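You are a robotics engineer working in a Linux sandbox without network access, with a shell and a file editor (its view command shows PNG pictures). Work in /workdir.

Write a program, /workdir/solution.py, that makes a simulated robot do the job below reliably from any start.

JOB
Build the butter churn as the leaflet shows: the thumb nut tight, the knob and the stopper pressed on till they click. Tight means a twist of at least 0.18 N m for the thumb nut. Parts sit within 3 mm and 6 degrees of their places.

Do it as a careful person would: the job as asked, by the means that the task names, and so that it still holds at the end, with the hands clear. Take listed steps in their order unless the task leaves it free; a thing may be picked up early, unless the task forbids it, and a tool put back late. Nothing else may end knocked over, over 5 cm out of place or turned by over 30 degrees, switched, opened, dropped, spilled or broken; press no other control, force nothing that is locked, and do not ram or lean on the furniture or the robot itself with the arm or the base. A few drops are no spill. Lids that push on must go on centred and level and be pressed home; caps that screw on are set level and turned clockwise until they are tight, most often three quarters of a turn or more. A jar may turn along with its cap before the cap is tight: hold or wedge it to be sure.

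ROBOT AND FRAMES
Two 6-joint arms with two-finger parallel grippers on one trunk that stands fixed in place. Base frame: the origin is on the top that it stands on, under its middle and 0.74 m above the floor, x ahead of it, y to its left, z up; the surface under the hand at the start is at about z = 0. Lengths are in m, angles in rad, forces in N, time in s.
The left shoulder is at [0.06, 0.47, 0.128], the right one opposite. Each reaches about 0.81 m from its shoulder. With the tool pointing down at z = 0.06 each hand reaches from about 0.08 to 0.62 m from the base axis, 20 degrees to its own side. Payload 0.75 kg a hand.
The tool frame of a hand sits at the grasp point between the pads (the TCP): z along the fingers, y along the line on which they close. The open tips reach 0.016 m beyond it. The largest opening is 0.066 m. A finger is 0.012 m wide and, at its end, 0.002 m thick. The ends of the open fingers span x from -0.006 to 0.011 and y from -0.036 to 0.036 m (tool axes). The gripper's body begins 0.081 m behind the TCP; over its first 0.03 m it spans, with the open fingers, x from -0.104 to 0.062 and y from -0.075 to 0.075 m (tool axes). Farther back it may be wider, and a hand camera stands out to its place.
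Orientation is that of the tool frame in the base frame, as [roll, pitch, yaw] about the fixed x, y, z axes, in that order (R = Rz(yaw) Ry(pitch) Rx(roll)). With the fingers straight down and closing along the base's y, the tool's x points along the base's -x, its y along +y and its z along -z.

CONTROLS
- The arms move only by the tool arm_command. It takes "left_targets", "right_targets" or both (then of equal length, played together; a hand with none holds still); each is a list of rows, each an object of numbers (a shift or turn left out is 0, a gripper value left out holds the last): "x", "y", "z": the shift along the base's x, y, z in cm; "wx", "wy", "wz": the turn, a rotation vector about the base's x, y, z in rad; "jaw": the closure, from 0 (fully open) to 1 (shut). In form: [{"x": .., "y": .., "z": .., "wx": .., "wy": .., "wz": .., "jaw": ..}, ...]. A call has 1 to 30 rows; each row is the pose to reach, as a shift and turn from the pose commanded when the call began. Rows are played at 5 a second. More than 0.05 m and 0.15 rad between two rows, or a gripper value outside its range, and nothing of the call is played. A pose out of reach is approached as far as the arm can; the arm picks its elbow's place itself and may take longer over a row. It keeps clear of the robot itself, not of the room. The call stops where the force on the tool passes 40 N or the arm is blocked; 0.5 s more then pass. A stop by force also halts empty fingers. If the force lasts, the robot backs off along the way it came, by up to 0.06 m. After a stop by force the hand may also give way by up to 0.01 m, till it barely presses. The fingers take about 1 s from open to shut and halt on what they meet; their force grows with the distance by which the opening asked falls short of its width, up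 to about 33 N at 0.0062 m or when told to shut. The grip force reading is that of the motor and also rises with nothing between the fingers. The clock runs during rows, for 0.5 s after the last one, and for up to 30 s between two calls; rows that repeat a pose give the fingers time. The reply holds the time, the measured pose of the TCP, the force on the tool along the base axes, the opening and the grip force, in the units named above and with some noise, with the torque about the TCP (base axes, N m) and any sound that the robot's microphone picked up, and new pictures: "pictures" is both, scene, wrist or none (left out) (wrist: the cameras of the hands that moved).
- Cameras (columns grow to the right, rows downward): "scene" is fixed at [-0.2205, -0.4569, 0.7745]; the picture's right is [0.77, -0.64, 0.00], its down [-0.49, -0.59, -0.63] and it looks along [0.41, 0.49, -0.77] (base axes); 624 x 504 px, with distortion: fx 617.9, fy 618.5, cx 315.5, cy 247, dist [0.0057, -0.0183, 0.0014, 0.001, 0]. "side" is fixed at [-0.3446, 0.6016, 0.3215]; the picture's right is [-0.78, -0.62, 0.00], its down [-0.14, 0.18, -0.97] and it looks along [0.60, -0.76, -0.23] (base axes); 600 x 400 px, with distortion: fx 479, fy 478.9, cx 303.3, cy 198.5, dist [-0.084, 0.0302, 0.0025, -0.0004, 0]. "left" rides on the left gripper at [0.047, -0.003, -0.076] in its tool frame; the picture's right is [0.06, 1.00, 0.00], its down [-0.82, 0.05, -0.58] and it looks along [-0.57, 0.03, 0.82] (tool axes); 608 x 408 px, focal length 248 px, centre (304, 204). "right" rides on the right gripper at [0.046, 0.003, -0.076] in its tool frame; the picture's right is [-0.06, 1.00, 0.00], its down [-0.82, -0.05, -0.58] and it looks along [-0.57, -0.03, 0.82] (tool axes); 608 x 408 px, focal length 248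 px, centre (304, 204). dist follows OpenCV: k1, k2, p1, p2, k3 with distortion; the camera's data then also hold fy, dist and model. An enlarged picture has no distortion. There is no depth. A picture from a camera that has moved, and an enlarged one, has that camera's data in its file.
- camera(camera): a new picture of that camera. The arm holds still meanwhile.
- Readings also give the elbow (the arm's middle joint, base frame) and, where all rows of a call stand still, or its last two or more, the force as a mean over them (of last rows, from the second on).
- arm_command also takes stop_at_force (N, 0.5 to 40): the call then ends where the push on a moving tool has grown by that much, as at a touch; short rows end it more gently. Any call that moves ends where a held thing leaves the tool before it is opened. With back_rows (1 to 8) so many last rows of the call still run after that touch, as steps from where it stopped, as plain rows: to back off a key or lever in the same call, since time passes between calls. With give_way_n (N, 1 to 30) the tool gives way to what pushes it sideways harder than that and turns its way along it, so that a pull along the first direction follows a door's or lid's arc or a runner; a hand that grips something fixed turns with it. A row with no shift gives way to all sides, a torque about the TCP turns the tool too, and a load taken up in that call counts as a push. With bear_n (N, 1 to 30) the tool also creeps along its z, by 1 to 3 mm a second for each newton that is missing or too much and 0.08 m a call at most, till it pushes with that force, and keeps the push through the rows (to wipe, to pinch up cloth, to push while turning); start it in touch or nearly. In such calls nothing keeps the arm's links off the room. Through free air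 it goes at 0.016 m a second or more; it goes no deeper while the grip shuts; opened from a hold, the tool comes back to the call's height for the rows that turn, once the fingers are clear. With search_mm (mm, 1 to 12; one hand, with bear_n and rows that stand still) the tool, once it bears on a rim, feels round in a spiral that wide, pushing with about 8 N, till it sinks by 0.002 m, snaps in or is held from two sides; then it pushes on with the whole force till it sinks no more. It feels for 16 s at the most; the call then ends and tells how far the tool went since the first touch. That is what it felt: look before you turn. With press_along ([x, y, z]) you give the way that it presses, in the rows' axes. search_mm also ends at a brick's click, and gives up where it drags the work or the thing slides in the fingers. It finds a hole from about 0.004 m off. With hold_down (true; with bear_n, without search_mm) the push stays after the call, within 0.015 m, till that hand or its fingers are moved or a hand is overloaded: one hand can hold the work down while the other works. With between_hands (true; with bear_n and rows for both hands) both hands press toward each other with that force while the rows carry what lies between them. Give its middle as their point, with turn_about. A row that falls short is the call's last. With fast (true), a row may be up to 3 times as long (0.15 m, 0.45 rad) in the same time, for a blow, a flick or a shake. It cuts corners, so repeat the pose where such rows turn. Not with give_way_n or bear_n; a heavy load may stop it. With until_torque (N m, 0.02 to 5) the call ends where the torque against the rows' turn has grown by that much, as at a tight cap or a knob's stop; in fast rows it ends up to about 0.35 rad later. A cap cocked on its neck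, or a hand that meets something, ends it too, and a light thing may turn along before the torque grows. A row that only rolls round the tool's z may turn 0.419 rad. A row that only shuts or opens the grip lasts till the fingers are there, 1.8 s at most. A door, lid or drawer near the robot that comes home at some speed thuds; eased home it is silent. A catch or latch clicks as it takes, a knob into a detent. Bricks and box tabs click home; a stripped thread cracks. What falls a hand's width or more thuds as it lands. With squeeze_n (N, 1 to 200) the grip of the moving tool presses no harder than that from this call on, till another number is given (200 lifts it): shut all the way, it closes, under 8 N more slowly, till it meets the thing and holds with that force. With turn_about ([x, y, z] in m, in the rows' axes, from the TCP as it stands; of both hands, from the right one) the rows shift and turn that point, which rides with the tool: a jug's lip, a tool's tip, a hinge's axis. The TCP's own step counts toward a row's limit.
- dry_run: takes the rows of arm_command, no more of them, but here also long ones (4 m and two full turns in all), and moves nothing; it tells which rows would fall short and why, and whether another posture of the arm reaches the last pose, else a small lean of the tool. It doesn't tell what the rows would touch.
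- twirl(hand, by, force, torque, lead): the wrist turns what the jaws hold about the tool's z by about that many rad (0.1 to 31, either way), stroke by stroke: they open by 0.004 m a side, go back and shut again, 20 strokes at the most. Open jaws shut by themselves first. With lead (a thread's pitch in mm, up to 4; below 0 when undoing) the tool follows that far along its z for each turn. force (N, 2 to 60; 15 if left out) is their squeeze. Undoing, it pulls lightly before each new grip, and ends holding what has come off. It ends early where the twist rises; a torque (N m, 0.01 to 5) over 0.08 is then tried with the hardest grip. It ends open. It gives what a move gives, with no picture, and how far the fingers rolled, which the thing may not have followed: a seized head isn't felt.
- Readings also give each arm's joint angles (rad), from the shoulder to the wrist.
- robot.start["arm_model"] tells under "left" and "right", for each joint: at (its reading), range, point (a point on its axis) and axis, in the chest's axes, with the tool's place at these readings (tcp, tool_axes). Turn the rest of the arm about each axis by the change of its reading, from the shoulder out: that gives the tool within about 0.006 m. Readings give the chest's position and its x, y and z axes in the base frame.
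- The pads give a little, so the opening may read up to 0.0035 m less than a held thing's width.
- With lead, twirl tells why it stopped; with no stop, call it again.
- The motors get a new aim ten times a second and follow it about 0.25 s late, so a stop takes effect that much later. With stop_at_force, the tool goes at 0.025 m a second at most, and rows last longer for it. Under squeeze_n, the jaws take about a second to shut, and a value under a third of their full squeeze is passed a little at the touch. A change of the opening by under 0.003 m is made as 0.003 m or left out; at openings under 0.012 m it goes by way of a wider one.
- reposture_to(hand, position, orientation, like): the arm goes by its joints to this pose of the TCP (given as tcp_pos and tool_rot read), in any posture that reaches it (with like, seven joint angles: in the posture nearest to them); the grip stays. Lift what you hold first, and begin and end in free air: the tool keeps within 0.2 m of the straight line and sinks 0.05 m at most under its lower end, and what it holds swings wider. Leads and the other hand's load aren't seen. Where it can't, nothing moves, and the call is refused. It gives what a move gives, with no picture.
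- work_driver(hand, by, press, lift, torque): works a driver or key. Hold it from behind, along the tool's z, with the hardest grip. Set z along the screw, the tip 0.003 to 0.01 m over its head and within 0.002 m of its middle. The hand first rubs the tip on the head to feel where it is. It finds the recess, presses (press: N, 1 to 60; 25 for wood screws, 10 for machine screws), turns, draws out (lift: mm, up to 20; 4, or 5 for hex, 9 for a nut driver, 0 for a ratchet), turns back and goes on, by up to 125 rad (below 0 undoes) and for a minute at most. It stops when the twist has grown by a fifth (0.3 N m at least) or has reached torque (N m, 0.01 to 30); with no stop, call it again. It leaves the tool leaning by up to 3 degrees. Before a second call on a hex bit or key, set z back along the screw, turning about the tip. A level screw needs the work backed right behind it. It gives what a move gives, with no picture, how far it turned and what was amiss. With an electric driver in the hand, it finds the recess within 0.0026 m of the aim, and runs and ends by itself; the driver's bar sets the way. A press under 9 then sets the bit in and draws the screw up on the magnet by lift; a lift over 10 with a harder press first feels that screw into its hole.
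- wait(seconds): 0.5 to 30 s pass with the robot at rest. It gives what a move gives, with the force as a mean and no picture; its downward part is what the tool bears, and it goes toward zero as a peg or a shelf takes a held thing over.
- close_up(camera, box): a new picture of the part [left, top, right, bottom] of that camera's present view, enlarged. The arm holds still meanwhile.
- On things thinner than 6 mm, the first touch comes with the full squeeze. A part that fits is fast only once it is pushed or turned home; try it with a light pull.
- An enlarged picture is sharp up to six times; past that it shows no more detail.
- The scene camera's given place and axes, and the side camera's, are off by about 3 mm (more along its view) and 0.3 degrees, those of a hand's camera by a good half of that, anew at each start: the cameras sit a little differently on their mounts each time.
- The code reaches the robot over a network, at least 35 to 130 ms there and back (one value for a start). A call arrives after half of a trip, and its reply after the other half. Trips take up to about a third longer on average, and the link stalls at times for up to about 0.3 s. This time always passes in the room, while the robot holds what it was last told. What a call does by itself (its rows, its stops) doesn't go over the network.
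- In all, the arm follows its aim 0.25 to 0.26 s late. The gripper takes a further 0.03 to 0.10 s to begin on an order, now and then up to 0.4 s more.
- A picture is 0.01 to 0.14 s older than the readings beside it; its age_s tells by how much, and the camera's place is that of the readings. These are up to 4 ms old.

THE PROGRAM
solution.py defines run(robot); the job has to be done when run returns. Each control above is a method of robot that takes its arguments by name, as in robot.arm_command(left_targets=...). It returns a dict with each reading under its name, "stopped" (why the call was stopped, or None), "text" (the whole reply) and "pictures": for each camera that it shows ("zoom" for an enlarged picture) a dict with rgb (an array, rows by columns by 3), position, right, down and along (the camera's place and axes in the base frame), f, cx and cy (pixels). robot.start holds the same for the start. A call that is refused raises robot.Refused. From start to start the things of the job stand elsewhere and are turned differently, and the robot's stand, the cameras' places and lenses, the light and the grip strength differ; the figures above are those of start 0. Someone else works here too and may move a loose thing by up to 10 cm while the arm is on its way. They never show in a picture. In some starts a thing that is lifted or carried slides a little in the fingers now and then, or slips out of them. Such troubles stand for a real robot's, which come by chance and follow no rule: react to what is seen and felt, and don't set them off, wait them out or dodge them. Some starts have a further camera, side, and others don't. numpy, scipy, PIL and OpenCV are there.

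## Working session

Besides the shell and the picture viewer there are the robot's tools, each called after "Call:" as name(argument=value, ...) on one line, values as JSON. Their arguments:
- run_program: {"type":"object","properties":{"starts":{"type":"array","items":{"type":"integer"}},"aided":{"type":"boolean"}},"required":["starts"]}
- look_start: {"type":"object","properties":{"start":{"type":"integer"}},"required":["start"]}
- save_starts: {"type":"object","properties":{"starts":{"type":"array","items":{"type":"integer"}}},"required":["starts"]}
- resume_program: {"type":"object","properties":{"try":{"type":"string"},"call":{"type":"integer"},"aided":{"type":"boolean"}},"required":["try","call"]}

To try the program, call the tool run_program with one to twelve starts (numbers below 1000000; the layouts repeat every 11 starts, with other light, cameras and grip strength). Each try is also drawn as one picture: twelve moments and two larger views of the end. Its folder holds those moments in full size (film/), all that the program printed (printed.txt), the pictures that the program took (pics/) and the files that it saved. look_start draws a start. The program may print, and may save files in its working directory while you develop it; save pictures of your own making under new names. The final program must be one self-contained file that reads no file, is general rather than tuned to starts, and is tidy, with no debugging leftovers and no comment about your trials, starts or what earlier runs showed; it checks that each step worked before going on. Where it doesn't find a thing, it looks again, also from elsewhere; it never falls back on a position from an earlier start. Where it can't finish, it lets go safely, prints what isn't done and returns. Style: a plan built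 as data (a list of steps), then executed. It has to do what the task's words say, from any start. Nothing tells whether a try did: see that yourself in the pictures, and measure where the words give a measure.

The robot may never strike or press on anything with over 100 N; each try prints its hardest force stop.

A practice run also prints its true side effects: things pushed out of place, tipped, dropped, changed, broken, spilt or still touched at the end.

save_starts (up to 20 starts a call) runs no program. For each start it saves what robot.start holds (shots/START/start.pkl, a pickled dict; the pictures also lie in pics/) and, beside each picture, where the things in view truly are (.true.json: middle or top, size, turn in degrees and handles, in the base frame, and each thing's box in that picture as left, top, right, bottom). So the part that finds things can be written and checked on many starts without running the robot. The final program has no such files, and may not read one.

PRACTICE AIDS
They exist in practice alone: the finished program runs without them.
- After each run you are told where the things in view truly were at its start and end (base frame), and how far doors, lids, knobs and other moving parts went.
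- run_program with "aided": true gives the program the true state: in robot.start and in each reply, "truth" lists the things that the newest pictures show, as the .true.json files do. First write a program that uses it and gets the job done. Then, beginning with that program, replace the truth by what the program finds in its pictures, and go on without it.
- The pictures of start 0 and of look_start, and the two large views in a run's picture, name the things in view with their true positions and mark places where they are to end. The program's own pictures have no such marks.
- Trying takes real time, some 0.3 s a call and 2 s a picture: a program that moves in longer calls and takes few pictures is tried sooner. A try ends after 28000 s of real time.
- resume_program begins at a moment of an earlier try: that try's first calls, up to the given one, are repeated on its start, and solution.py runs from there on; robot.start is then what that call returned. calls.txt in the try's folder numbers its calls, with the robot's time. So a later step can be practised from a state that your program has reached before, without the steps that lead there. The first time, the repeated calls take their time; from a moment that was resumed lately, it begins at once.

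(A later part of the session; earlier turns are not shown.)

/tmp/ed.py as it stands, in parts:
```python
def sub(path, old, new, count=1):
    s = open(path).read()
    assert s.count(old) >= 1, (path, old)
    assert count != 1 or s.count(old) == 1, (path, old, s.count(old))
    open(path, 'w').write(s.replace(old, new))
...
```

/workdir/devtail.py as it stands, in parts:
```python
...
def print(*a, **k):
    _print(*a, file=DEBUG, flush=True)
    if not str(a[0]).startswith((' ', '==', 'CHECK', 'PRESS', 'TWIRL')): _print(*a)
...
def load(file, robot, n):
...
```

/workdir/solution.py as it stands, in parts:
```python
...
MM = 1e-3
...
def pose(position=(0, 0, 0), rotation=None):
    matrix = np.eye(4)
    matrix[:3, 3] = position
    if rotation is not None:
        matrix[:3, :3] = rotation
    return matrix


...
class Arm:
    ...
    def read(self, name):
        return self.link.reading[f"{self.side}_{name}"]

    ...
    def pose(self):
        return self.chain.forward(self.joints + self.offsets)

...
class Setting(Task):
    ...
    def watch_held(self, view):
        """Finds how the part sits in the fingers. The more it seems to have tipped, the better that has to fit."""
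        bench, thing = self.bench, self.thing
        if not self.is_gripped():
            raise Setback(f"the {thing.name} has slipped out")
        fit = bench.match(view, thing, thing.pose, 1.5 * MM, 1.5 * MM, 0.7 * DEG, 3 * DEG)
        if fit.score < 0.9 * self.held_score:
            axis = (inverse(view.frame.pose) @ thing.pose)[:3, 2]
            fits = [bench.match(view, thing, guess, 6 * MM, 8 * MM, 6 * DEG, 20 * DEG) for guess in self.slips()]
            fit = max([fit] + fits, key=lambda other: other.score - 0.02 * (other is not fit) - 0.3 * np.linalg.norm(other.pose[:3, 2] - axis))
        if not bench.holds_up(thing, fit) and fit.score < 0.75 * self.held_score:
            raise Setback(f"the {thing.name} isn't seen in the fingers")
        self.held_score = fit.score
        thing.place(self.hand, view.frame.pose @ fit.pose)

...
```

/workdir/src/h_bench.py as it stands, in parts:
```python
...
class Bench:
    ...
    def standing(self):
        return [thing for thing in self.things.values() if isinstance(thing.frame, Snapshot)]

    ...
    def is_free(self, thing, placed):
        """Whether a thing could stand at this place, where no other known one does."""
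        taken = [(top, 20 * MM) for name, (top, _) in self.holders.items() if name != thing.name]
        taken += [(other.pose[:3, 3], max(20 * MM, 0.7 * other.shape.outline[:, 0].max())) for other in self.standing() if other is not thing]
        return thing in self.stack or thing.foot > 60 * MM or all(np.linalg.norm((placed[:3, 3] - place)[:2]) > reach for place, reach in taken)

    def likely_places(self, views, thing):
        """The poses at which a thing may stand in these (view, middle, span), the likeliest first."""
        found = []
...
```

```bash
cd /workdir && sed -i 's/\btrial\b/candidate/g' src/h_bench.py && cat > /tmp/e9.py <<'EOF'
exec(open('/tmp/ed.py').read())
sub(B, '''            fit = max([fit] + fits, key=lambda other: other.score - 0.02 * (other is not fit) - 0.3 * np.linalg.norm(other.pose[:3, 2] - axis))
''', '''            fit = max([fit] + fits,
                      key=lambda other: other.score - 0.02 * (other is not fit) - 0.3 * np.linalg.norm(other.pose[:3, 2] - axis))
''')
sub(H, '''        taken += [(other.pose[:3, 3], max(20 * MM, 0.7 * other.shape.outline[:, 0].max())) for other in self.standing() if other is not thing]
        return thing in self.stack or thing.foot > 60 * MM or all(np.linalg.norm((placed[:3, 3] - place)[:2]) > reach for place, reach in taken)
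''', '''        taken += [(other.pose[:3, 3], max(20 * MM, 0.7 * other.shape.outline[:, 0].max()))
                  for other in self.standing() if other is not thing]
        on_stack = thing in self.stack or thing.foot > 60 * MM
        return on_stack or all(np.linalg.norm((placed[:3, 3] - place)[:2]) > reach for place, reach in taken)
''')
EOF
python3 /tmp/e9.py; ./mk.sh final; awk 'length>140' solution.py; rm -rf /tmp/src_037; cp -r src /tmp/src_037; md5sum solution.py
```

```text
2045 solution.py
8d1ba3863a7cb40c64b30afcdc33f279  solution.py
```

Call:
run_program(starts=[1500,1501,1502,1503,1504,1505,1506,1507,1508,1509,1510,1511])

```text
start 1500: the program ran to its end; ended at 1142 s after 763 calls; force stops 0; side effects: none; picture: runs/037_start1500/film.png
truly, at the start (base frame, m): churn pot middle [0.196, -0.047, 0.058], turned -100.0 degrees; churn shaft middle [0.256, -0.321, 0.081], turned -92.0 degrees; wooden dasher middle [0.257, 0.24, 0.016], turned -89.0 degrees; blue spacer middle [0.26, -0.211, 0.011], turned -92.0 degrees; wooden dasher middle [0.246, 0.144, 0.016], turned -89.0 degrees; churn lid middle [0.12, 0.215, 0.018], turned -89.0 degrees; white bush middle [0.203, -0.264, 0.014], turned -92.0 degrees; red crank middle [0.076, -0.255, 0.016], turned -92.0 degrees; steel washer middle [0.134, -0.323, 0.016], turned -92.0 degrees; green stopper middle [0.157, 0.119, 0.016], turned -89.0 degrees; thumb nut middle [0.138, -0.257, 0.012], turned -92.0 degrees; black knob middle [0.146, -0.2, 0.021], turned -92.0 degrees; napkin middle [0.315, 0.443, 0.02], its own corners [[0.324, 0.457, 0.001], [0.218, 0.387, 0.003], [0.215, 0.483, 0.008], [0.319, 0.418, 0.054]], 19% lying open; shaft tray middle [0.168, -0.263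, 0.011], turned -92.0 degrees; churn leaflet middle [0.48, -0.058, 0.133], turned -88.0 degrees; dasher tray middle [0.176, 0.191, 0.007], turned -89.0 degrees
truly, at the end (base frame, m): churn pot middle [0.197, -0.047, 0.058], turned -101.0 degrees; churn shaft middle [0.197, -0.047, 0.097], turned -96.0 degrees; wooden dasher middle [0.196, -0.047, 0.055], turned -36.0 degrees; blue spacer middle [0.197, -0.048, 0.074], turned -6.0 degrees; wooden dasher middle [0.197, -0.047, 0.093], turned 23.0 degrees; churn lid middle [0.196, -0.046, 0.122], turned 14.0 degrees; white bush middle [0.197, -0.046, 0.134], turned -126.0 degrees; red crank middle [0.217, -0.062, 0.157], turned -37.0 degrees; steel washer middle [0.197, -0.046, 0.158], turned -72.0 degrees; green stopper middle [0.23, -0.037, 0.126], turned -33.0 degrees; thumb nut middle [0.197, -0.047, 0.167], turned 162.0 degrees; black knob middle [0.241, -0.08, 0.172], turned -80.0 degrees; shaft tray middle [0.167, -0.263, 0.011], turned -92.0 degrees; dasher tray middle [0.176, 0.191, 0.007], turned -89.0 degrees; napkin middle [0.315, 0.443, 0.02], its own corners [[0.324, 0.457, 0.001], [0.218, 0.387, 0.003], [0.215, 0.483, 0.008], [0.319, 0.418, 0.054]], 19% lying open; churn leaflet middle [0.48, -0.058, 0.133], turned -88.0 degrees

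start 1501: the program ran to its end; ended at 1078 s after 731 calls; force stops 0; side effects: none; picture: runs/037_start1501/film.png
truly, at the start (base frame, m): churn pot middle [0.202, -0.045, 0.058], turned -81.0 degrees; churn shaft middle [0.275, -0.311, 0.081], turned -92.0 degrees; wooden dasher middle [0.255, 0.23, 0.016], turned -90.0 degrees; blue spacer middle [0.279, -0.201, 0.011], turned -92.0 degrees; wooden dasher middle [0.243, 0.134, 0.016], turned -90.0 degrees; churn lid middle [0.118, 0.207, 0.018], turned -90.0 degrees; white bush middle [0.222, -0.254, 0.014], turned -92.0 degrees; red crank middle [0.096, -0.245, 0.016], turned -92.0 degrees; steel washer middle [0.153, -0.314, 0.016], turned -92.0 degrees; green stopper middle [0.153, 0.11, 0.016], turned -90.0 degrees; thumb nut middle [0.158, -0.247, 0.012], turned -92.0 degrees; black knob middle [0.165, -0.19, 0.021], turned -92.0 degrees; churn leaflet middle [0.453, -0.022, 0.133], turned -93.0 degrees; dasher tray middle [0.173, 0.182, 0.007], turned -90.0 degrees; shaft tray middle [0.187, -0.253, 0.011], turned -92.0 degrees
truly, at the end (base frame, m): churn pot middle [0.201, -0.043, 0.058], turned -83.0 degrees; churn shaft middle [0.201, -0.043, 0.097], turned -42.0 degrees; wooden dasher middle [0.201, -0.042, 0.055], turned -42.0 degrees; wooden dasher middle [0.201, -0.042, 0.093], turned 18.0 degrees; churn lid middle [0.2, -0.041, 0.122], turned 21.0 degrees; white bush middle [0.201, -0.042, 0.134], turned -132.0 degrees; red crank middle [0.221, -0.058, 0.157], turned -39.0 degrees; green stopper middle [0.233, -0.029, 0.126], turned -47.0 degrees; thumb nut middle [0.201, -0.042, 0.167], turned 160.0 degrees; black knob middle [0.244, -0.077, 0.172],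 turned -77.0 degrees; shaft tray middle [0.187, -0.253, 0.011], turned -92.0 degrees; dasher tray middle [0.173, 0.182, 0.007], turned -90.0 degrees; napkin middle [0.315, 0.443, 0.02], its own corners [[0.324, 0.457, 0.001], [0.218, 0.387, 0.003], [0.215, 0.483, 0.008], [0.319, 0.418, 0.054]], 19% lying open; churn leaflet middle [0.453, -0.022, 0.133], turned -93.0 degrees; spice box middle [0.306, 0.397, -0.165], turned -90.0 degrees

start 1502: the program ran to its end; ended at 1176 s after 774 calls; force stops 0; side effects: none; picture: runs/037_start1502/film.png
truly, at the start (base frame, m): churn pot middle [0.195, -0.045, 0.058], turned -70.0 degrees; churn shaft middle [0.26, -0.314, 0.081], turned -89.0 degrees; wooden dasher middle [0.242, 0.242, 0.016], turned -89.0 degrees; blue spacer middle [0.257, -0.204, 0.011], turned -89.0 degrees; wooden dasher middle [0.232, 0.145, 0.016], turned -89.0 degrees; churn lid middle [0.106, 0.216, 0.018], turned -89.0 degrees; white bush middle [0.204, -0.261, 0.014], turned -89.0 degrees; red crank middle [0.076, -0.26, 0.016], turned -89.0 degrees; steel washer middle [0.138, -0.324, 0.016], turned -89.0 degrees; green stopper middle [0.142, 0.12, 0.016], turned -89.0 degrees; thumb nut middle [0.138, -0.257, 0.012], turned -89.0 degrees; black knob middle [0.142, -0.2, 0.021], turned -89.0 degrees; churn leaflet middle [0.464, -0.069, 0.133], turned -99.0 degrees; dasher tray middle [0.161, 0.192, 0.007], turned -89.0 degrees; shaft tray middle [0.169, -0.262, 0.011], turned -89.0 degrees
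truly, at the end (base frame, m): churn pot middle [0.196, -0.046, 0.058], turned -70.0 degrees; churn shaft middle [0.196, -0.046, 0.097], turned -90.0 degrees; wooden dasher middle [0.196, -0.046, 0.055], turned -30.0 degrees; wooden dasher middle [0.196, -0.046, 0.093], turned -30.0 degrees; churn lid middle [0.195, -0.045, 0.122], turned 32.0 degrees; white bush middle [0.196, -0.045, 0.134], turned -119.0 degrees; red crank middle [0.219, -0.059, 0.157], turned -31.0 degrees; steel washer middle [0.196, -0.045, 0.158], turned -55.0 degrees; green stopper middle [0.225, -0.027, 0.126], turned -39.0 degrees; thumb nut middle [0.197, -0.046, 0.167], turned -101.0 degrees; black knob middle [0.244, -0.073, 0.171], turned -105.0 degrees; shaft tray middle [0.168, -0.262, 0.011], turned -89.0 degrees; dasher tray middle [0.161, 0.192, 0.007], turned -89.0 degrees; napkin middle [0.315, 0.443, 0.02], its own corners [[0.324, 0.457, 0.001], [0.218, 0.387, 0.003], [0.215, 0.483, 0.008], [0.319, 0.418, 0.054]], 19% lying open; churn leaflet middle [0.464, -0.069, 0.133], turned -99.0 degrees

start 1503: the program ran to its end; ended at 1171 s after 771 calls; force stops 0; side effects: none; picture: runs/037_start1503/film.png
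truly, at the start (base frame, m): churn pot middle [0.202, -0.053, 0.058], turned -84.0 degrees; churn shaft middle [0.257, -0.328, 0.081], turned -93.0 degrees; wooden dasher middle [0.255, 0.23, 0.016], turned -90.0 degrees; blue spacer middle [0.262, -0.218, 0.011], turned -93.0 degrees; wooden dasher middle [0.243, 0.134, 0.016], turned -90.0 degrees; churn lid middle [0.118, 0.207, 0.018], turned -90.0 degrees; white bush middle [0.205, -0.27, 0.014], turned -93.0 degrees; red crank middle [0.078, -0.26, 0.016], turned -93.0 degrees; steel washer middle [0.135, -0.329, 0.016], turned -93.0 degrees; green stopper middle [0.153, 0.11, 0.016], turned -90.0 degrees; thumb nut middle [0.14, -0.262, 0.012], turned -93.0 degrees; black knob middle [0.148, -0.205, 0.021], turned -93.0 degrees; churn leaflet middle [0.457, -0.077, 0.133], turned -90.0 degrees; dasher tray middle [0.173, 0.182, 0.007], turned -90.0 degrees; shaft tray middle [0.17, -0.269, 0.011], turned -93.0 degrees
truly, at the end (base frame, m): churn pot middle [0.213, -0.056, 0.058], turned -80.0 degrees; churn shaft middle [0.213, -0.056, 0.097], turned -97.0 degrees; wooden dasher middle [0.213, -0.056, 0.055], turned -38.0 degrees; blue spacer middle [0.213, -0.056, 0.074], turned -5.0 degrees; wooden dasher middle [0.212, -0.056, 0.093], turned 22.0 degrees; churn lid middle [0.212, -0.055, 0.122], turned 31.0 degrees; white bush middle [0.212, -0.055, 0.134], turned -128.0 degrees; red crank middle [0.233, -0.072, 0.157], turned -39.0 degrees; steel washer middle [0.212, -0.055, 0.158], turned -89.0 degrees; green stopper middle [0.242, -0.037, 0.126], turned -46.0 degrees; thumb nut middle [0.213, -0.056, 0.167], turned -109.0 degrees; black knob middle [0.255, -0.09, 0.172], turned -93.0 degrees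; shaft tray middle [0.17, -0.269, 0.011], turned -93.0 degrees; dasher tray middle [0.173, 0.182, 0.007], turned -90.0 degrees; napkin middle [0.315, 0.443, 0.02], its own corners [[0.324, 0.457, 0.001], [0.218, 0.387, 0.003], [0.215, 0.483, 0.008], [0.319, 0.418, 0.054]], 19% lying open; churn leaflet middle [0.457, -0.077, 0.133], turned -90.0 degrees

start 1504: the program ran to its end; ended at 1183 s after 766 calls; force stops 0; side effects: none; picture: runs/037_start1504/film.png
truly, at the start (base frame, m): churn pot middle [0.17, -0.037, 0.058], turned -115.0 degrees; churn shaft middle [0.262, -0.311, 0.081], turned -92.0 degrees; wooden dasher middle [0.238, 0.238, 0.016], turned -90.0 degrees; blue spacer middle [0.265, -0.201, 0.011], turned -92.0 degrees; wooden dasher middle [0.226, 0.142, 0.016], turned -90.0 degrees; churn lid middle [0.101, 0.215, 0.018], turned -90.0 degrees; white bush middle [0.208, -0.255, 0.014], turned -92.0 degrees; red crank middle [0.082, -0.246, 0.016], turned -92.0 degrees; steel washer middle [0.139, -0.315, 0.016], turned -92.0 degrees; green stopper middle [0.136, 0.118, 0.016], turned -90.0 degrees; thumb nut middle [0.144, -0.248, 0.012], turned -92.0 degrees; black knob middle [0.15, -0.191, 0.021], turned -92.0 degrees; churn leaflet middle [0.451, -0.037, 0.133], turned -84.0 degrees; dasher tray middle [0.156, 0.19, 0.007], turned -90.0 degrees; shaft tray middle [0.173, -0.254, 0.011], turned -92.0 degrees
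truly, at the end (base frame, m): churn pot middle [0.203, -0.044, 0.058], turned -109.0 degrees; churn shaft middle [0.204, -0.044, 0.097], turned -34.0 degrees; wooden dasher middle [0.203, -0.044, 0.055], turned -41.0 degrees; blue spacer middle [0.203, -0.043, 0.074], turned 0.0 degrees; wooden dasher middle [0.204, -0.044, 0.093], turned -34.0 degrees; churn lid middle [0.203, -0.043, 0.122], turned 4.0 degrees; white bush middle [0.204, -0.043, 0.134], turned -125.0 degrees; red crank middle [0.225, -0.058, 0.157], turned -35.0 degrees; steel washer middle [0.204, -0.043, 0.158], turned -66.0 degrees; green stopper middle [0.238, -0.041, 0.126], turned -44.0 degrees; thumb nut middle [0.204, -0.044, 0.167], turned 163.0 degrees; black knob middle [0.249, -0.075, 0.171], turned -76.0 degrees; shaft tray middle [0.173, -0.254, 0.011], turned -92.0 degrees; dasher tray middle [0.156, 0.19, 0.007], turned -90.0 degrees; napkin middle [0.315, 0.443, 0.02], its own corners [[0.324, 0.457, 0.001], [0.218, 0.387, 0.003], [0.215, 0.483, 0.008], [0.319, 0.418, 0.054]], 19% lying open; churn leaflet middle [0.451, -0.037, 0.133], turned -84.0 degrees

start 1505: the program ran to its end; ended at 1097 s after 729 calls; force stops 0; side effects: none; picture: runs/037_start1505/film.png
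truly, at the start (base frame, m): churn pot middle [0.198, -0.051, 0.058], turned -91.0 degrees; churn shaft middle [0.263, -0.306, 0.081], turned -88.0 degrees; wooden dasher middle [0.256, 0.233, 0.016], turned -92.0 degrees; blue spacer middle [0.26, -0.196, 0.011], turned -88.0 degrees; wooden dasher middle [0.24, 0.137, 0.016], turned -92.0 degrees; churn lid middle [0.118, 0.215, 0.018], turned -92.0 degrees; white bush middle [0.206, -0.252, 0.014], turned -88.0 degrees; red crank middle [0.079, -0.252, 0.016], turned -88.0 degrees; steel washer middle [0.141, -0.316, 0.016], turned -88.0 degrees; green stopper middle [0.149, 0.117, 0.016], turned -92.0 degrees; thumb nut middle [0.141, -0.249, 0.012], turned -88.0 degrees; black knob middle [0.145, -0.192, 0.021], turned -88.0 degrees; napkin middle [0.315, 0.443, 0.02], its own corners [[0.324, 0.457, 0.001], [0.218, 0.387, 0.003], [0.215, 0.483, 0.008], [0.319, 0.418, 0.054]], 19% lying open; shaft tray middle [0.171, -0.253, 0.011], turned -88.0 degrees; churn leaflet middle [0.484, -0.052, 0.133], turned -95.0 degrees; dasher tray middle [0.172, 0.188, 0.007], turned -92.0 degrees
truly, at the end (base frame, m): churn pot middle [0.198, -0.052, 0.058], turned -92.0 degrees; churn shaft middle [0.198, -0.051, 0.097], turned -33.0 degrees; wooden dasher middle [0.198, -0.051, 0.055], turned -34.0 degrees; blue spacer middle [0.198, -0.051, 0.074], turned 4.0 degrees; wooden dasher middle [0.198, -0.051, 0.093], turned -35.0 degrees; churn lid middle [0.197, -0.05, 0.122], turned 13.0 degrees; white bush middle [0.198, -0.051, 0.134], turned -123.0 degrees; red crank middle [0.219, -0.065, 0.157], turned -34.0 degrees; steel washer middle [0.198, -0.051, 0.158], turned -62.0 degrees; green stopper middle [0.231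, -0.042, 0.126], turned -49.0 degrees; thumb nut middle [0.198, -0.051, 0.167], turned -108.0 degrees; black knob middle [0.244, -0.081, 0.172], turned -76.0 degrees; shaft tray middle [0.171, -0.253, 0.011], turned -88.0 degrees; dasher tray middle [0.172, 0.188, 0.007], turned -92.0 degrees; napkin middle [0.315, 0.443, 0.02], its own corners [[0.324, 0.457, 0.001], [0.218, 0.387, 0.003], [0.215, 0.483, 0.008], [0.319, 0.418, 0.054]], 19% lying open; churn leaflet middle [0.484, -0.052, 0.133], turned -95.0 degrees

start 1506: the program ran to its end; ended at 1236 s after 791 calls; force stops 0; side effects: none; picture: runs/037_start1506/film.png
truly, at the start (base frame, m): churn pot middle [0.185, -0.053, 0.058], turned -92.0 degrees; churn shaft middle [0.273, -0.304, 0.081], turned -89.0 degrees; wooden dasher middle [0.248, 0.23, 0.016], turned -91.0 degrees; blue spacer middle [0.271, -0.194, 0.011], turned -89.0 degrees; wooden dasher middle [0.234, 0.134, 0.016], turned -91.0 degrees; churn lid middle [0.11, 0.21, 0.018], turned -91.0 degrees; white bush middle [0.217, -0.25, 0.014], turned -89.0 degrees; red crank middle [0.089, -0.248, 0.016], turned -89.0 degrees; steel washer middle [0.151, -0.313, 0.016], turned -89.0 degrees; green stopper middle [0.143, 0.112, 0.016], turned -91.0 degrees; thumb nut middle [0.151, -0.246, 0.012], turned -89.0 degrees; black knob middle [0.155, -0.189, 0.021], turned -89.0 degrees; churn leaflet middle [0.453, -0.044, 0.133], turned -94.0 degrees; dasher tray middle [0.165, 0.184, 0.007], turned -91.0 degrees; shaft tray middle [0.182, -0.25, 0.011], turned -89.0 degrees
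truly, at the end (base frame, m): churn pot middle [0.196, -0.055, 0.058], turned -89.0 degrees; churn shaft middle [0.196, -0.055, 0.097], turned -37.0 degrees; wooden dasher middle [0.195, -0.055, 0.055], turned -37.0 degrees; wooden dasher middle [0.196, -0.055, 0.093], turned -37.0 degrees; churn lid middle [0.195, -0.054, 0.122], turned 8.0 degrees; white bush middle [0.196, -0.054, 0.134], turned -160.0 degrees; red crank middle [0.217, -0.069, 0.157], turned -35.0 degrees; steel washer middle [0.196, -0.054, 0.158], turned -60.0 degrees; green stopper middle [0.23, -0.049, 0.126], turned -49.0 degrees; thumb nut middle [0.196, -0.055, 0.167], turned -98.0 degrees; black knob middle [0.241, -0.086, 0.171], turned -48.0 degrees; shaft tray middle [0.181, -0.251, 0.011], turned -89.0 degrees; dasher tray middle [0.165, 0.184, 0.007], turned -91.0 degrees; napkin middle [0.315, 0.443, 0.02], its own corners [[0.324, 0.457, 0.001], [0.218, 0.387, 0.003], [0.215, 0.483, 0.008], [0.319, 0.418, 0.054]], 19% lying open; churn leaflet middle [0.453, -0.044, 0.133], turned -94.0 degrees

start 1507: the program ran to its end; ended at 1217 s after 808 calls; force stops 0; side effects: none; picture: runs/037_start1507/film.png
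truly, at the start (base frame, m): churn pot middle [0.19, -0.031, 0.058], turned -92.0 degrees; churn shaft middle [0.261, -0.317, 0.081], turned -91.0 degrees; wooden dasher middle [0.243, 0.229, 0.016], turned -92.0 degrees; blue spacer middle [0.263, -0.207, 0.011], turned -91.0 degrees; wooden dasher middle [0.227, 0.133, 0.016], turned -92.0 degrees; churn lid middle [0.105, 0.211, 0.018], turned -92.0 degrees; white bush middle [0.207, -0.261, 0.014], turned -91.0 degrees; red crank middle [0.08, -0.255, 0.016], turned -91.0 degrees; steel washer middle [0.139, -0.322, 0.016], turned -91.0 degrees; green stopper middle [0.136, 0.113, 0.016], turned -92.0 degrees; thumb nut middle [0.142, -0.255, 0.012], turned -91.0 degrees; black knob middle [0.148, -0.198, 0.021], turned -91.0 degrees; churn leaflet middle [0.449, -0.028, 0.133], turned -96.0 degrees; dasher tray middle [0.159, 0.184, 0.007], turned -92.0 degrees; shaft tray middle [0.172, -0.261, 0.011], turned -91.0 degrees
truly, at the end (base frame, m): churn pot middle [0.206, -0.026, 0.058], turned -98.0 degrees; churn shaft middle [0.206, -0.025, 0.097], turned -102.0 degrees; wooden dasher middle [0.206, -0.026, 0.055], turned -43.0 degrees; blue spacer middle [0.206, -0.026, 0.074], turned -4.0 degrees; wooden dasher middle [0.206, -0.025, 0.093], turned -43.0 degrees; churn lid middle [0.206, -0.024, 0.122], turned 27.0 degrees; white bush middle [0.206, -0.025, 0.134], turned -99.0 degrees; red crank middle [0.226, -0.042, 0.157], turned -40.0 degrees; steel washer middle [0.206, -0.025, 0.158], turned -74.0 degrees; green stopper middle [0.237, -0.009, 0.126], turned -105.0 degrees; thumb nut middle [0.207, -0.025, 0.167], turned -124.0 degrees; black knob middle [0.249, -0.061, 0.172], turned -90.0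 degrees; shaft tray middle [0.172, -0.261, 0.011], turned -91.0 degrees; dasher tray middle [0.159, 0.184, 0.007], turned -92.0 degrees; napkin middle [0.315, 0.443, 0.02], its own corners [[0.324, 0.457, 0.001], [0.218, 0.387, 0.003], [0.215, 0.483, 0.008], [0.319, 0.418, 0.054]], 19% lying open; churn leaflet middle [0.449, -0.028, 0.133], turned -96.0 degrees

start 1508: the program ran to its end; ended at 1209 s after 775 calls; force stops 0; side effects: none; picture: runs/037_start1508/film.png
truly, at the start (base frame, m): churn pot middle [0.19, -0.036, 0.058], turned -80.0 degrees; churn shaft middle [0.26, -0.311, 0.081], turned -88.0 degrees; wooden dasher middle [0.249, 0.24, 0.016], turned -86.0 degrees; blue spacer middle [0.257, -0.201, 0.011], turned -88.0 degrees; wooden dasher middle [0.243, 0.143, 0.016], turned -86.0 degrees; churn lid middle [0.114, 0.208, 0.018], turned -86.0 degrees; white bush middle [0.204, -0.258, 0.014], turned -88.0 degrees; red crank middle [0.077, -0.257, 0.016], turned -88.0 degrees; steel washer middle [0.139, -0.322, 0.016], turned -88.0 degrees; green stopper middle [0.155, 0.113, 0.016], turned -86.0 degrees; thumb nut middle [0.139, -0.255, 0.012], turned -88.0 degrees; black knob middle [0.142, -0.198, 0.021], turned -88.0 degrees; napkin middle [0.315, 0.443, 0.02], its own corners [[0.324, 0.457, 0.001], [0.218, 0.387, 0.003], [0.215, 0.483, 0.008], [0.319, 0.418, 0.054]], 19% lying open; shaft tray middle [0.169, -0.259, 0.011], turned -88.0 degrees; churn leaflet middle [0.474, -0.049, 0.133], turned -86.0 degrees; dasher tray middle [0.17, 0.186, 0.007], turned -86.0 degrees
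truly, at the end (base frame, m): churn pot middle [0.204, -0.037, 0.058], turned -81.0 degrees; churn shaft middle [0.204, -0.036, 0.097], turned -40.0 degrees; wooden dasher middle [0.205, -0.036, 0.055], turned -40.0 degrees; blue spacer middle [0.204, -0.036, 0.074], turned 2.0 degrees; wooden dasher middle [0.205, -0.037, 0.093], turned 19.0 degrees; churn lid middle [0.204, -0.035, 0.122], turned 28.0 degrees; white bush middle [0.204, -0.036, 0.134], turned -101.0 degrees; red crank middle [0.225, -0.052, 0.157], turned -38.0 degrees; steel washer middle [0.205, -0.036, 0.158], turned -61.0 degrees; green stopper middle [0.235, -0.019, 0.126], turned -57.0 degrees; thumb nut middle [0.205, -0.037, 0.167], turned -110.0 degrees; black knob middle [0.248, -0.07, 0.171], turned -79.0 degrees; shaft tray middle [0.168, -0.26, 0.011], turned -89.0 degrees; dasher tray middle [0.17, 0.186, 0.007], turned -86.0 degrees; napkin middle [0.315, 0.443, 0.02], its own corners [[0.324, 0.457, 0.001], [0.218, 0.387, 0.003], [0.215, 0.483, 0.008], [0.319, 0.418, 0.054]], 19% lying open; churn leaflet middle [0.474, -0.049, 0.133], turned -86.0 degrees

start 1509: the program ran to its end; ended at 1102 s after 717 calls; force stops 0; side effects: none; picture: runs/037_start1509/film.png
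truly, at the start (base frame, m): churn pot middle [0.201, -0.04, 0.058], turned -78.0 degrees; churn shaft middle [0.277, -0.304, 0.081], turned -90.0 degrees; wooden dasher middle [0.253, 0.222, 0.016], turned -95.0 degrees; blue spacer middle [0.277, -0.194, 0.011], turned -90.0 degrees; wooden dasher middle [0.233, 0.128, 0.016], turned -95.0 degrees; churn lid middle [0.115, 0.212, 0.018], turned -95.0 degrees; white bush middle [0.222, -0.249, 0.014], turned -90.0 degrees; red crank middle [0.095, -0.244, 0.016], turned -90.0 degrees; steel washer middle [0.154, -0.311, 0.016], turned -90.0 degrees; green stopper middle [0.141, 0.112, 0.016], turned -95.0 degrees; thumb nut middle [0.157, -0.244, 0.012], turned -90.0 degrees; black knob middle [0.162, -0.187, 0.021], turned -90.0 degrees; churn leaflet middle [0.459, -0.034, 0.133], turned -86.0 degrees; dasher tray middle [0.167, 0.182, 0.007], turned -95.0 degrees; shaft tray middle [0.187, -0.249, 0.011], turned -90.0 degrees
truly, at the end (base frame, m): churn pot middle [0.201, -0.04, 0.058], turned -78.0 degrees; churn shaft middle [0.2, -0.04, 0.097], turned -37.0 degrees; wooden dasher middle [0.2, -0.04, 0.055], turned -37.0 degrees; blue spacer middle [0.2, -0.04, 0.074], turned 6.0 degrees; wooden dasher middle [0.201, -0.04, 0.093], turned 22.0 degrees; churn lid middle [0.2, -0.039, 0.122], turned 27.0 degrees; white bush middle [0.2, -0.039, 0.134], turned -127.0 degrees; red crank middle [0.221, -0.055, 0.157], turned -35.0 degrees; steel washer middle [0.2, -0.04, 0.158], turned -64.0 degrees; green stopper middle [0.231, -0.023, 0.126], turned -81.0 degrees; thumb nut middle [0.2, -0.04, 0.167], turned 167.0 degrees; black knob middle [0.245, -0.071, 0.172], turned -77.0 degrees; shaft tray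 middle [0.186, -0.249, 0.011], turned -91.0 degrees; dasher tray middle [0.167, 0.182, 0.007], turned -95.0 degrees; napkin middle [0.315, 0.443, 0.02], its own corners [[0.324, 0.457, 0.001], [0.218, 0.387, 0.003], [0.215, 0.483, 0.008], [0.319, 0.418, 0.054]], 19% lying open; churn leaflet middle [0.459, -0.034, 0.133], turned -86.0 degrees

start 1510: the program ran to its end; ended at 1149 s after 747 calls; force stops 0; side effects: none; picture: runs/037_start1510/film.png
truly, at the start (base frame, m): churn pot middle [0.17, -0.044, 0.058], turned -74.0 degrees; churn shaft middle [0.255, -0.327, 0.081], turned -95.0 degrees; wooden dasher middle [0.243, 0.233, 0.016], turned -91.0 degrees; blue spacer middle [0.265, -0.218, 0.011], turned -95.0 degrees; wooden dasher middle [0.229, 0.137, 0.016], turned -91.0 degrees; churn lid middle [0.106, 0.212, 0.018], turned -91.0 degrees; white bush middle [0.205, -0.268, 0.014], turned -95.0 degrees; red crank middle [0.079, -0.252, 0.016], turned -95.0 degrees; steel washer middle [0.133, -0.323, 0.016], turned -95.0 degrees; green stopper middle [0.139, 0.114, 0.016], turned -91.0 degrees; thumb nut middle [0.141, -0.257, 0.012], turned -95.0 degrees; black knob middle [0.151, -0.2, 0.021], turned -95.0 degrees; churn leaflet middle [0.481, -0.033, 0.133], turned -83.0 degrees; dasher tray middle [0.16, 0.186, 0.007], turned -91.0 degrees; shaft tray middle [0.17, -0.264, 0.011], turned -95.0 degrees
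truly, at the end (base frame, m): churn pot middle [0.208, -0.044, 0.058], turned -77.0 degrees; churn shaft middle [0.208, -0.043, 0.097], turned -92.0 degrees; wooden dasher middle [0.208, -0.043, 0.055], turned 28.0 degrees; blue spacer middle [0.207, -0.042, 0.074], turned -2.0 degrees; wooden dasher middle [0.207, -0.043, 0.093], turned -32.0 degrees; churn lid middle [0.207, -0.042, 0.122], turned 8.0 degrees; white bush middle [0.208, -0.043, 0.134], turned 161.0 degrees; red crank middle [0.229, -0.057, 0.157], turned -33.0 degrees; steel washer middle [0.208, -0.043, 0.158], turned -68.0 degrees; green stopper middle [0.242, -0.037, 0.126], turned -40.0 degrees; thumb nut middle [0.208, -0.043, 0.167], turned 169.0 degrees; black knob middle [0.254, -0.073, 0.172], turned -97.0 degrees; shaft tray middle [0.17, -0.265, 0.011], turned -95.0 degrees; dasher tray middle [0.16, 0.186, 0.007], turned -91.0 degrees; napkin middle [0.315, 0.443, 0.02], its own corners [[0.324, 0.457, 0.001], [0.218, 0.387, 0.003], [0.215, 0.483, 0.008], [0.319, 0.418, 0.054]], 19% lying open; churn leaflet middle [0.481, -0.033, 0.133], turned -83.0 degrees

start 1511: the program ran to its end; ended at 1131 s after 718 calls; force stops 0; side effects: none; picture: runs/037_start1511/film.png
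truly, at the start (base frame, m): churn pot middle [0.196, -0.047, 0.058], turned -100.0 degrees; churn shaft middle [0.256, -0.321, 0.081], turned -92.0 degrees; wooden dasher middle [0.257, 0.241, 0.016], turned -89.0 degrees; blue spacer middle [0.26, -0.211, 0.011], turned -92.0 degrees; wooden dasher middle [0.246, 0.144, 0.016], turned -89.0 degrees; churn lid middle [0.12, 0.215, 0.018], turned -89.0 degrees; white bush middle [0.203, -0.264, 0.014], turned -92.0 degrees; red crank middle [0.077, -0.255, 0.016], turned -92.0 degrees; steel washer middle [0.134, -0.323, 0.016], turned -92.0 degrees; green stopper middle [0.157, 0.119, 0.016], turned -89.0 degrees; thumb nut middle [0.139, -0.257, 0.012], turned -92.0 degrees; black knob middle [0.146, -0.2, 0.021], turned -92.0 degrees; napkin middle [0.315, 0.443, 0.02], its own corners [[0.324, 0.457, 0.001], [0.218, 0.387, 0.003], [0.215, 0.483, 0.008], [0.319, 0.418, 0.054]], 19% lying open; shaft tray middle [0.168, -0.263, 0.011], turned -92.0 degrees; churn leaflet middle [0.48, -0.058, 0.133], turned -88.0 degrees; dasher tray middle [0.176, 0.191, 0.007], turned -89.0 degrees
truly, at the end (base frame, m): churn pot middle [0.196, -0.047, 0.058], turned -100.0 degrees; churn shaft middle [0.196, -0.046, 0.097], turned -93.0 degrees; wooden dasher middle [0.196, -0.046, 0.055], turned -34.0 degrees; blue spacer middle [0.197, -0.047, 0.074], turned 10.0 degrees; wooden dasher middle [0.197, -0.047, 0.093], turned 26.0 degrees; churn lid middle [0.196, -0.045, 0.122], turned 19.0 degrees; white bush middle [0.196, -0.046, 0.134], turned -123.0 degrees; red crank middle [0.218, -0.061, 0.157], turned -35.0 degrees; steel washer middle [0.196, -0.046, 0.158], turned -69.0 degrees; green stopper middle [0.229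, -0.034, 0.126], turned -41.0 degrees; thumb nut middle [0.197, -0.046, 0.167], turned 168.0 degrees; black knob middle [0.242, -0.077, 0.172], turned -76.0 degrees; shaft tray middle [0.168, -0.263, 0.011], turned -92.0 degrees; dasher tray middle [0.176, 0.191, 0.007], turned -89.0 degrees; napkin middle [0.315, 0.443, 0.02], its own corners [[0.324, 0.457, 0.001], [0.218, 0.387, 0.003], [0.215, 0.483, 0.008], [0.319, 0.418, 0.054]], 19% lying open; churn leaflet middle [0.48, -0.058, 0.133], turned -88.0 degrees
```

View /workdir/runs/037_start1504/film.png

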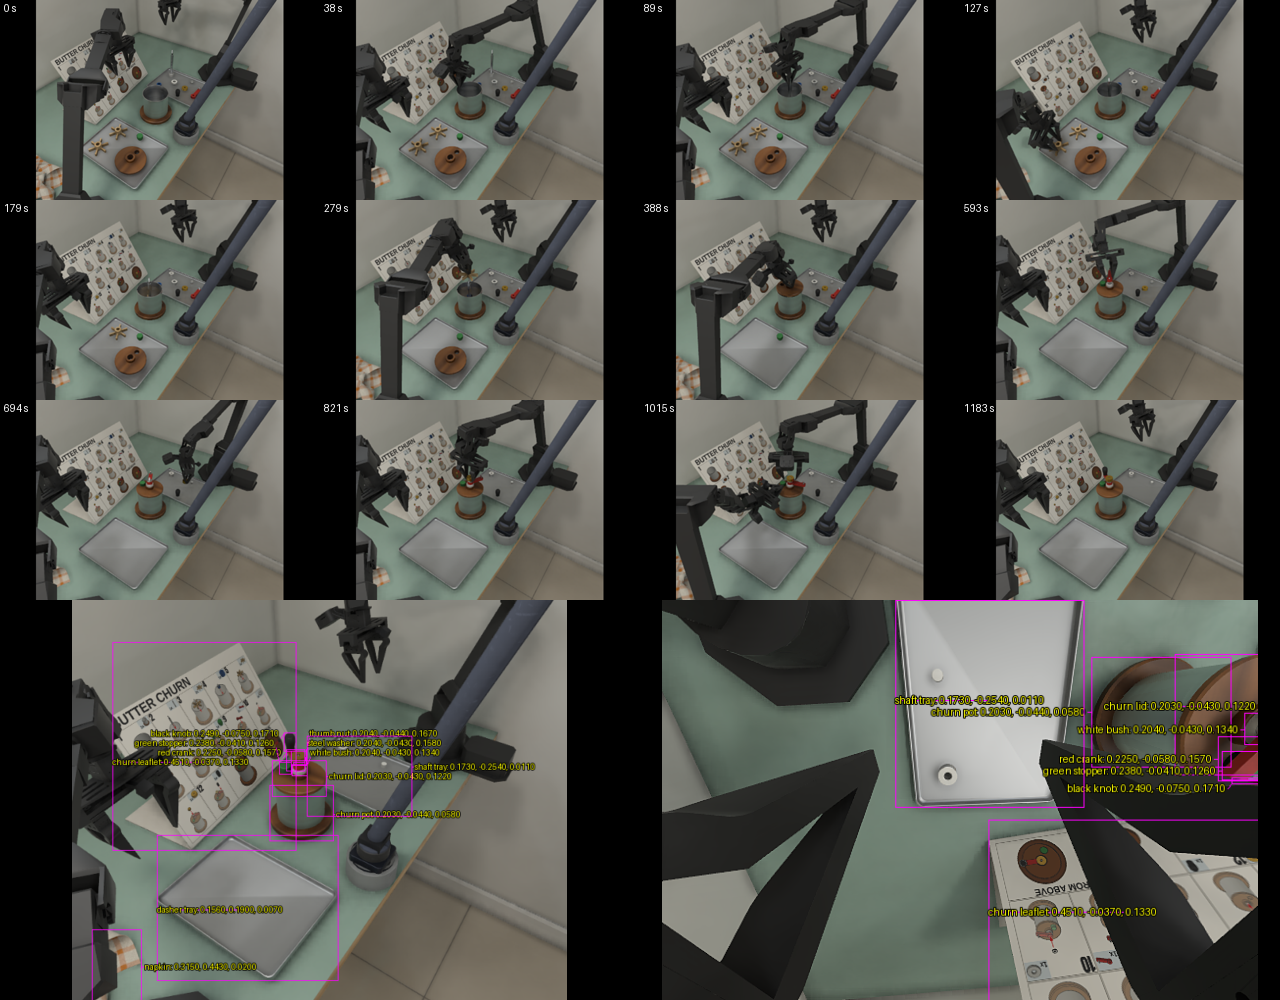

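```bash
cd /workdir; ls runs/037_start1504; cat runs/037_start15*/printed.txt | head; tail -3 runs/037_start1504/calls.txt | cut -c1-200; cat > dplay.py <<'EOF'
import pickle,glob,sys,numpy as np
w=lambda a:(a+30)%60-30
for run in sys.argv[1:]:
  for d in sorted(glob.glob(f'runs/{run}_start*')):
    try: L=pickle.load(open(d+'/log.pkl','rb'))['log']
    except Exception: continue
    seq={0:[],1:[]}
    for e in L:
        T=e['r'].get('truth')
        if not T or e['name'] not in('camera','close_up'): continue
        s=[t for t in T if t['name']=='churn shaft']
        if not s or abs(s[0]['centre'][2]-.097)>.002: continue
        for t in T:
            if t['name']=='wooden dasher' and np.linalg.norm(np.array(t['centre'][:2])-s[0]['centre'][:2])<.004:
                for k,z in((0,.055),(1,.093)):
                    if abs(t['centre'][2]-z)<.0015:
                        r=int(w(t['yaw']-s[0]['yaw']))
                        if not seq[k] or abs(seq[k][-1][1]-r)>1: seq[k].append((e['step'][:3],r))
    if any(abs(r)>2 for k in seq for _,r in seq[k]): print(d[5:],*[' '.join(f'{a}{r:+d}' for a,r in seq[k][:9])+' |' for k in seq])
    else: print('.',end='')
EOF
python3 dplay.py 022 023 024 025 026 029 030 035 036
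```

```text
calls.txt
film
film.png
pics
printed.txt
solution.py
764 1179.0 s arm_command
765 1179.1 s dry_run
766 1182.5 s arm_command
..022_start402 low+0 nut+3 | upp+1 nut+4 |
....022_start407 low-3 nut+4 | upp+0 nut+7 |
.......023_start503 low+0 nut-4 | upp-1 nut-3 |
023_start504 low-1 nut-3 | upp+0 nut-3 |
023_start505 low+0 | upp+5 |
..............024_start608 low-4 | upp+0 |
.....025_start702 low-1 | upp+3 cra+1 |
..025_start705 low+0 | upp+3 |
.....................029_start1103 low-8 nut-6 nut-8 | upp+0 |
..............030_start1206 low+7 | upp+2 |
..................036_start1401 low+0 spa+7 |  |
036_start1402 low+0 | upp+3 |
.......
```

```bash
cd /workdir && for r in 029_start1103 030_start1206 024_start608; do echo "## $r"; awk '/^== lower dasher/{f=1} /^== spacer/{f=0} f' runs/$r/debug.txt | grep -v -E "^    trim" | tail -14 | cut -c1-135; python3 - <<EOF
import pickle
L=pickle.load(open('runs/$r/log.pkl','rb'))['log']
out=[]
for e in L:
    T=e['r'].get('truth')
    if e['step']=='lower dasher' and T and e['name'] in('camera','close_up'):
        s=[t for t in T if t['name']=='churn shaft']; d=[t for t in T if t['name']=='wooden dasher' and t['centre'][1]<.05]
        if s and d: out.append((e['n'],s[0]['yaw'],s[0]['tilt'],d[0]['yaw'],d[0]['tilt'],d[0]['centre'][2]))
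print(out[-4:])
EOF
done
```

```text
## 029_start1103
     #132 held lower dasher s2 0.46/670 d [ 0. -0. -0.] err [-14  -5  -2] tilt 0/0.4 yaw -1
     #132 shaft s4 0.70/202 d [ 0.2 -0.  -0.3] err [-14  -5   0] tilt 0/0.4 yaw -1
   align tol 0.8 miss [0.8 0.2] above 3.5 rot [ 0.4 -0.1 -0.2]
     #134 held lower dasher s2 0.44/670 d [ 0. -0.  0.] err [-14  -5  -2] tilt 0/0.4 yaw -1
     #134 shaft s4 0.66/198 d [-0.  -0.1 -0.2] err [-14  -6   0] tilt 0/0.2 yaw -3
   align tol 0.8 miss [ 0.5 -0.5] above 3.8 rot [ 0.4 -0.  -1.7]
    dip 11.8 -> 9.8 dq [ 0 17  4 -1 -4 -1]
     #136 held lower dasher s2 0.43/669 d [ 0.  -0.   0.1] err [-14  -5  -2] tilt 1/0.6 yaw -1
     #136 shaft s4 0.49/215 d [-0.4  0.2 -0.2] err [-14  -5   0] tilt 0/0.2 yaw -2
   GATE lower dasher/shaft passed by 6.1 lat 0.5 in 11 calls
   lower to 77.5 -> 79.9 F [0.8, -1.0, 4.9]
     #141 lower dasher s8 0.46/774 d [ 0.8 -0.3 -1.3] err [-14  -5  -2] tilt 0/1.1 yaw -0
CHECK lower dasher [ 0.8 -0.3 -1.3]
   stance [330.  18.   0.] place yaw 57
[(132, -120.0, 0, 0.0, 0, 0.163), (134, -120.0, 0, 0.0, 0, 0.163), (136, -120.0, 0, 0.0, 1, 0.153), (141, -120.0, 0, -8.0, 0, 0.055)]
## 030_start1206
    RUB sank 5.5
     #197 held lower dasher s2 0.35/653 d [-0.  -0.   0.2] err [ 2  0 -1] tilt 3/2.5 yaw -1
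     #197 held lower dasher s6 0.36/655 d [-0.  0. -0.] err [ 2  0 -1] tilt 3/2.1 yaw -1
     #197 held lower dasher s6 0.36/654 d [-0.  -0.   5.1] err [ 2  0 -1] tilt 3/2.5 yaw -1
     #197 held lower dasher s6 0.33/655 d [ 0.6 -0.3 -0.3] err [ 2  0 -1] tilt 3/2.1 yaw -2
     #197 held lower dasher s6 0.37/656 d [-0.5  0.4 -0.1] err [ 2  0 -1] tilt 3/3.2 yaw -1
     #197 held lower dasher s6 0.36/651 d [-0.6 -0.8 -0.4] err [ 2  0 -1] tilt 3/2.2 yaw -1
     #197 held lower dasher s6 0.33/629 d [0.5 0.7 0.3] err [ 2  1 -1] tilt 3/5.6 yaw -1
     #197 shaft s4 0.51/255 d [ 1.1 -2.9 -0.3] err [2 0 0] tilt 2/2.5 yaw -2
   GATE lower dasher/shaft passed by 16.8 lat 5.8 in 49 calls
   lower to 77.5 -> 75.9 F [0.4, -3.0, 4.3]
     #202 lower dasher s8 0.44/777 d [-0.3  0.1 -0.9] err [ 2  1 -2] tilt 0/0.2 yaw -1
CHECK lower dasher [-0.3  0.1 -0.9]
   stance [90. 18.  0.] place yaw 56
[(188, -121.0, 0, -122.0, 0, 0.165), (194, -121.0, 1, -122.0, 1, 0.166), (197, -122.0, 2, -122.0, 3, 0.141), (202, -122.0, 0, -115.0, 0, 0.055)]
## 024_start608
     #119 held lower dasher s2 0.46/647 d [ 0. -0.  0.] err [-13  -6  -3] tilt 0/0.2 yaw -1
     #119 shaft s4 0.60/202 d [ 0.4  0.2 -0.3] err [-14  -6   0] tilt 0/0.3 yaw -1
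   align tol 0.8 miss [0.4 0.7] above 4.0 rot [-0.2 -0.1 -1.3]
     #121 held lower dasher s2 0.47/644 d [-0. -0. -0.] err [-14  -6  -2] tilt 0/0.2 yaw -1
     #121 shaft s4 0.64/198 d [ 0.1 -0.1 -0.2] err [-14  -6   0] tilt 0/0.4 yaw -0
   align tol 0.8 miss [-0.2  0.6] above 4.8 rot [-0.1  0.1 -0.6]
    dip 12.8 -> 13.6 dq [-1 26 -1  0  2 -1]
     #123 held lower dasher s2 0.44/648 d [ 0.  0. -0.] err [-13  -6  -3] tilt 2/1.7 yaw -1
     #123 shaft s4 0.43/249 d [ 0.2 -1.1 -0.5] err [-14  -6  -1] tilt 1/1.0 yaw 1
   GATE lower dasher/shaft passed by 8.1 lat 2.7 in 11 calls
   lower to 77.5 -> 79.4 F [1.5, -2.0, 3.2]
     #128 lower dasher s8 0.45/782 d [ 0.  -0.6 -1.4] err [-14  -6  -2] tilt 0/0.7 yaw -0
CHECK lower dasher [ 0.  -0.6 -1.4]
   stance [330.  18.   0.] place yaw 59
[(119, -122.0, 0, -1.0, 0, 0.164), (121, -122.0, 0, -1.0, 0, 0.164), (123, -122.0, 1, -1.0, 2, 0.151), (128, -122.0, 0, -6.0, 0, 0.055)]
```

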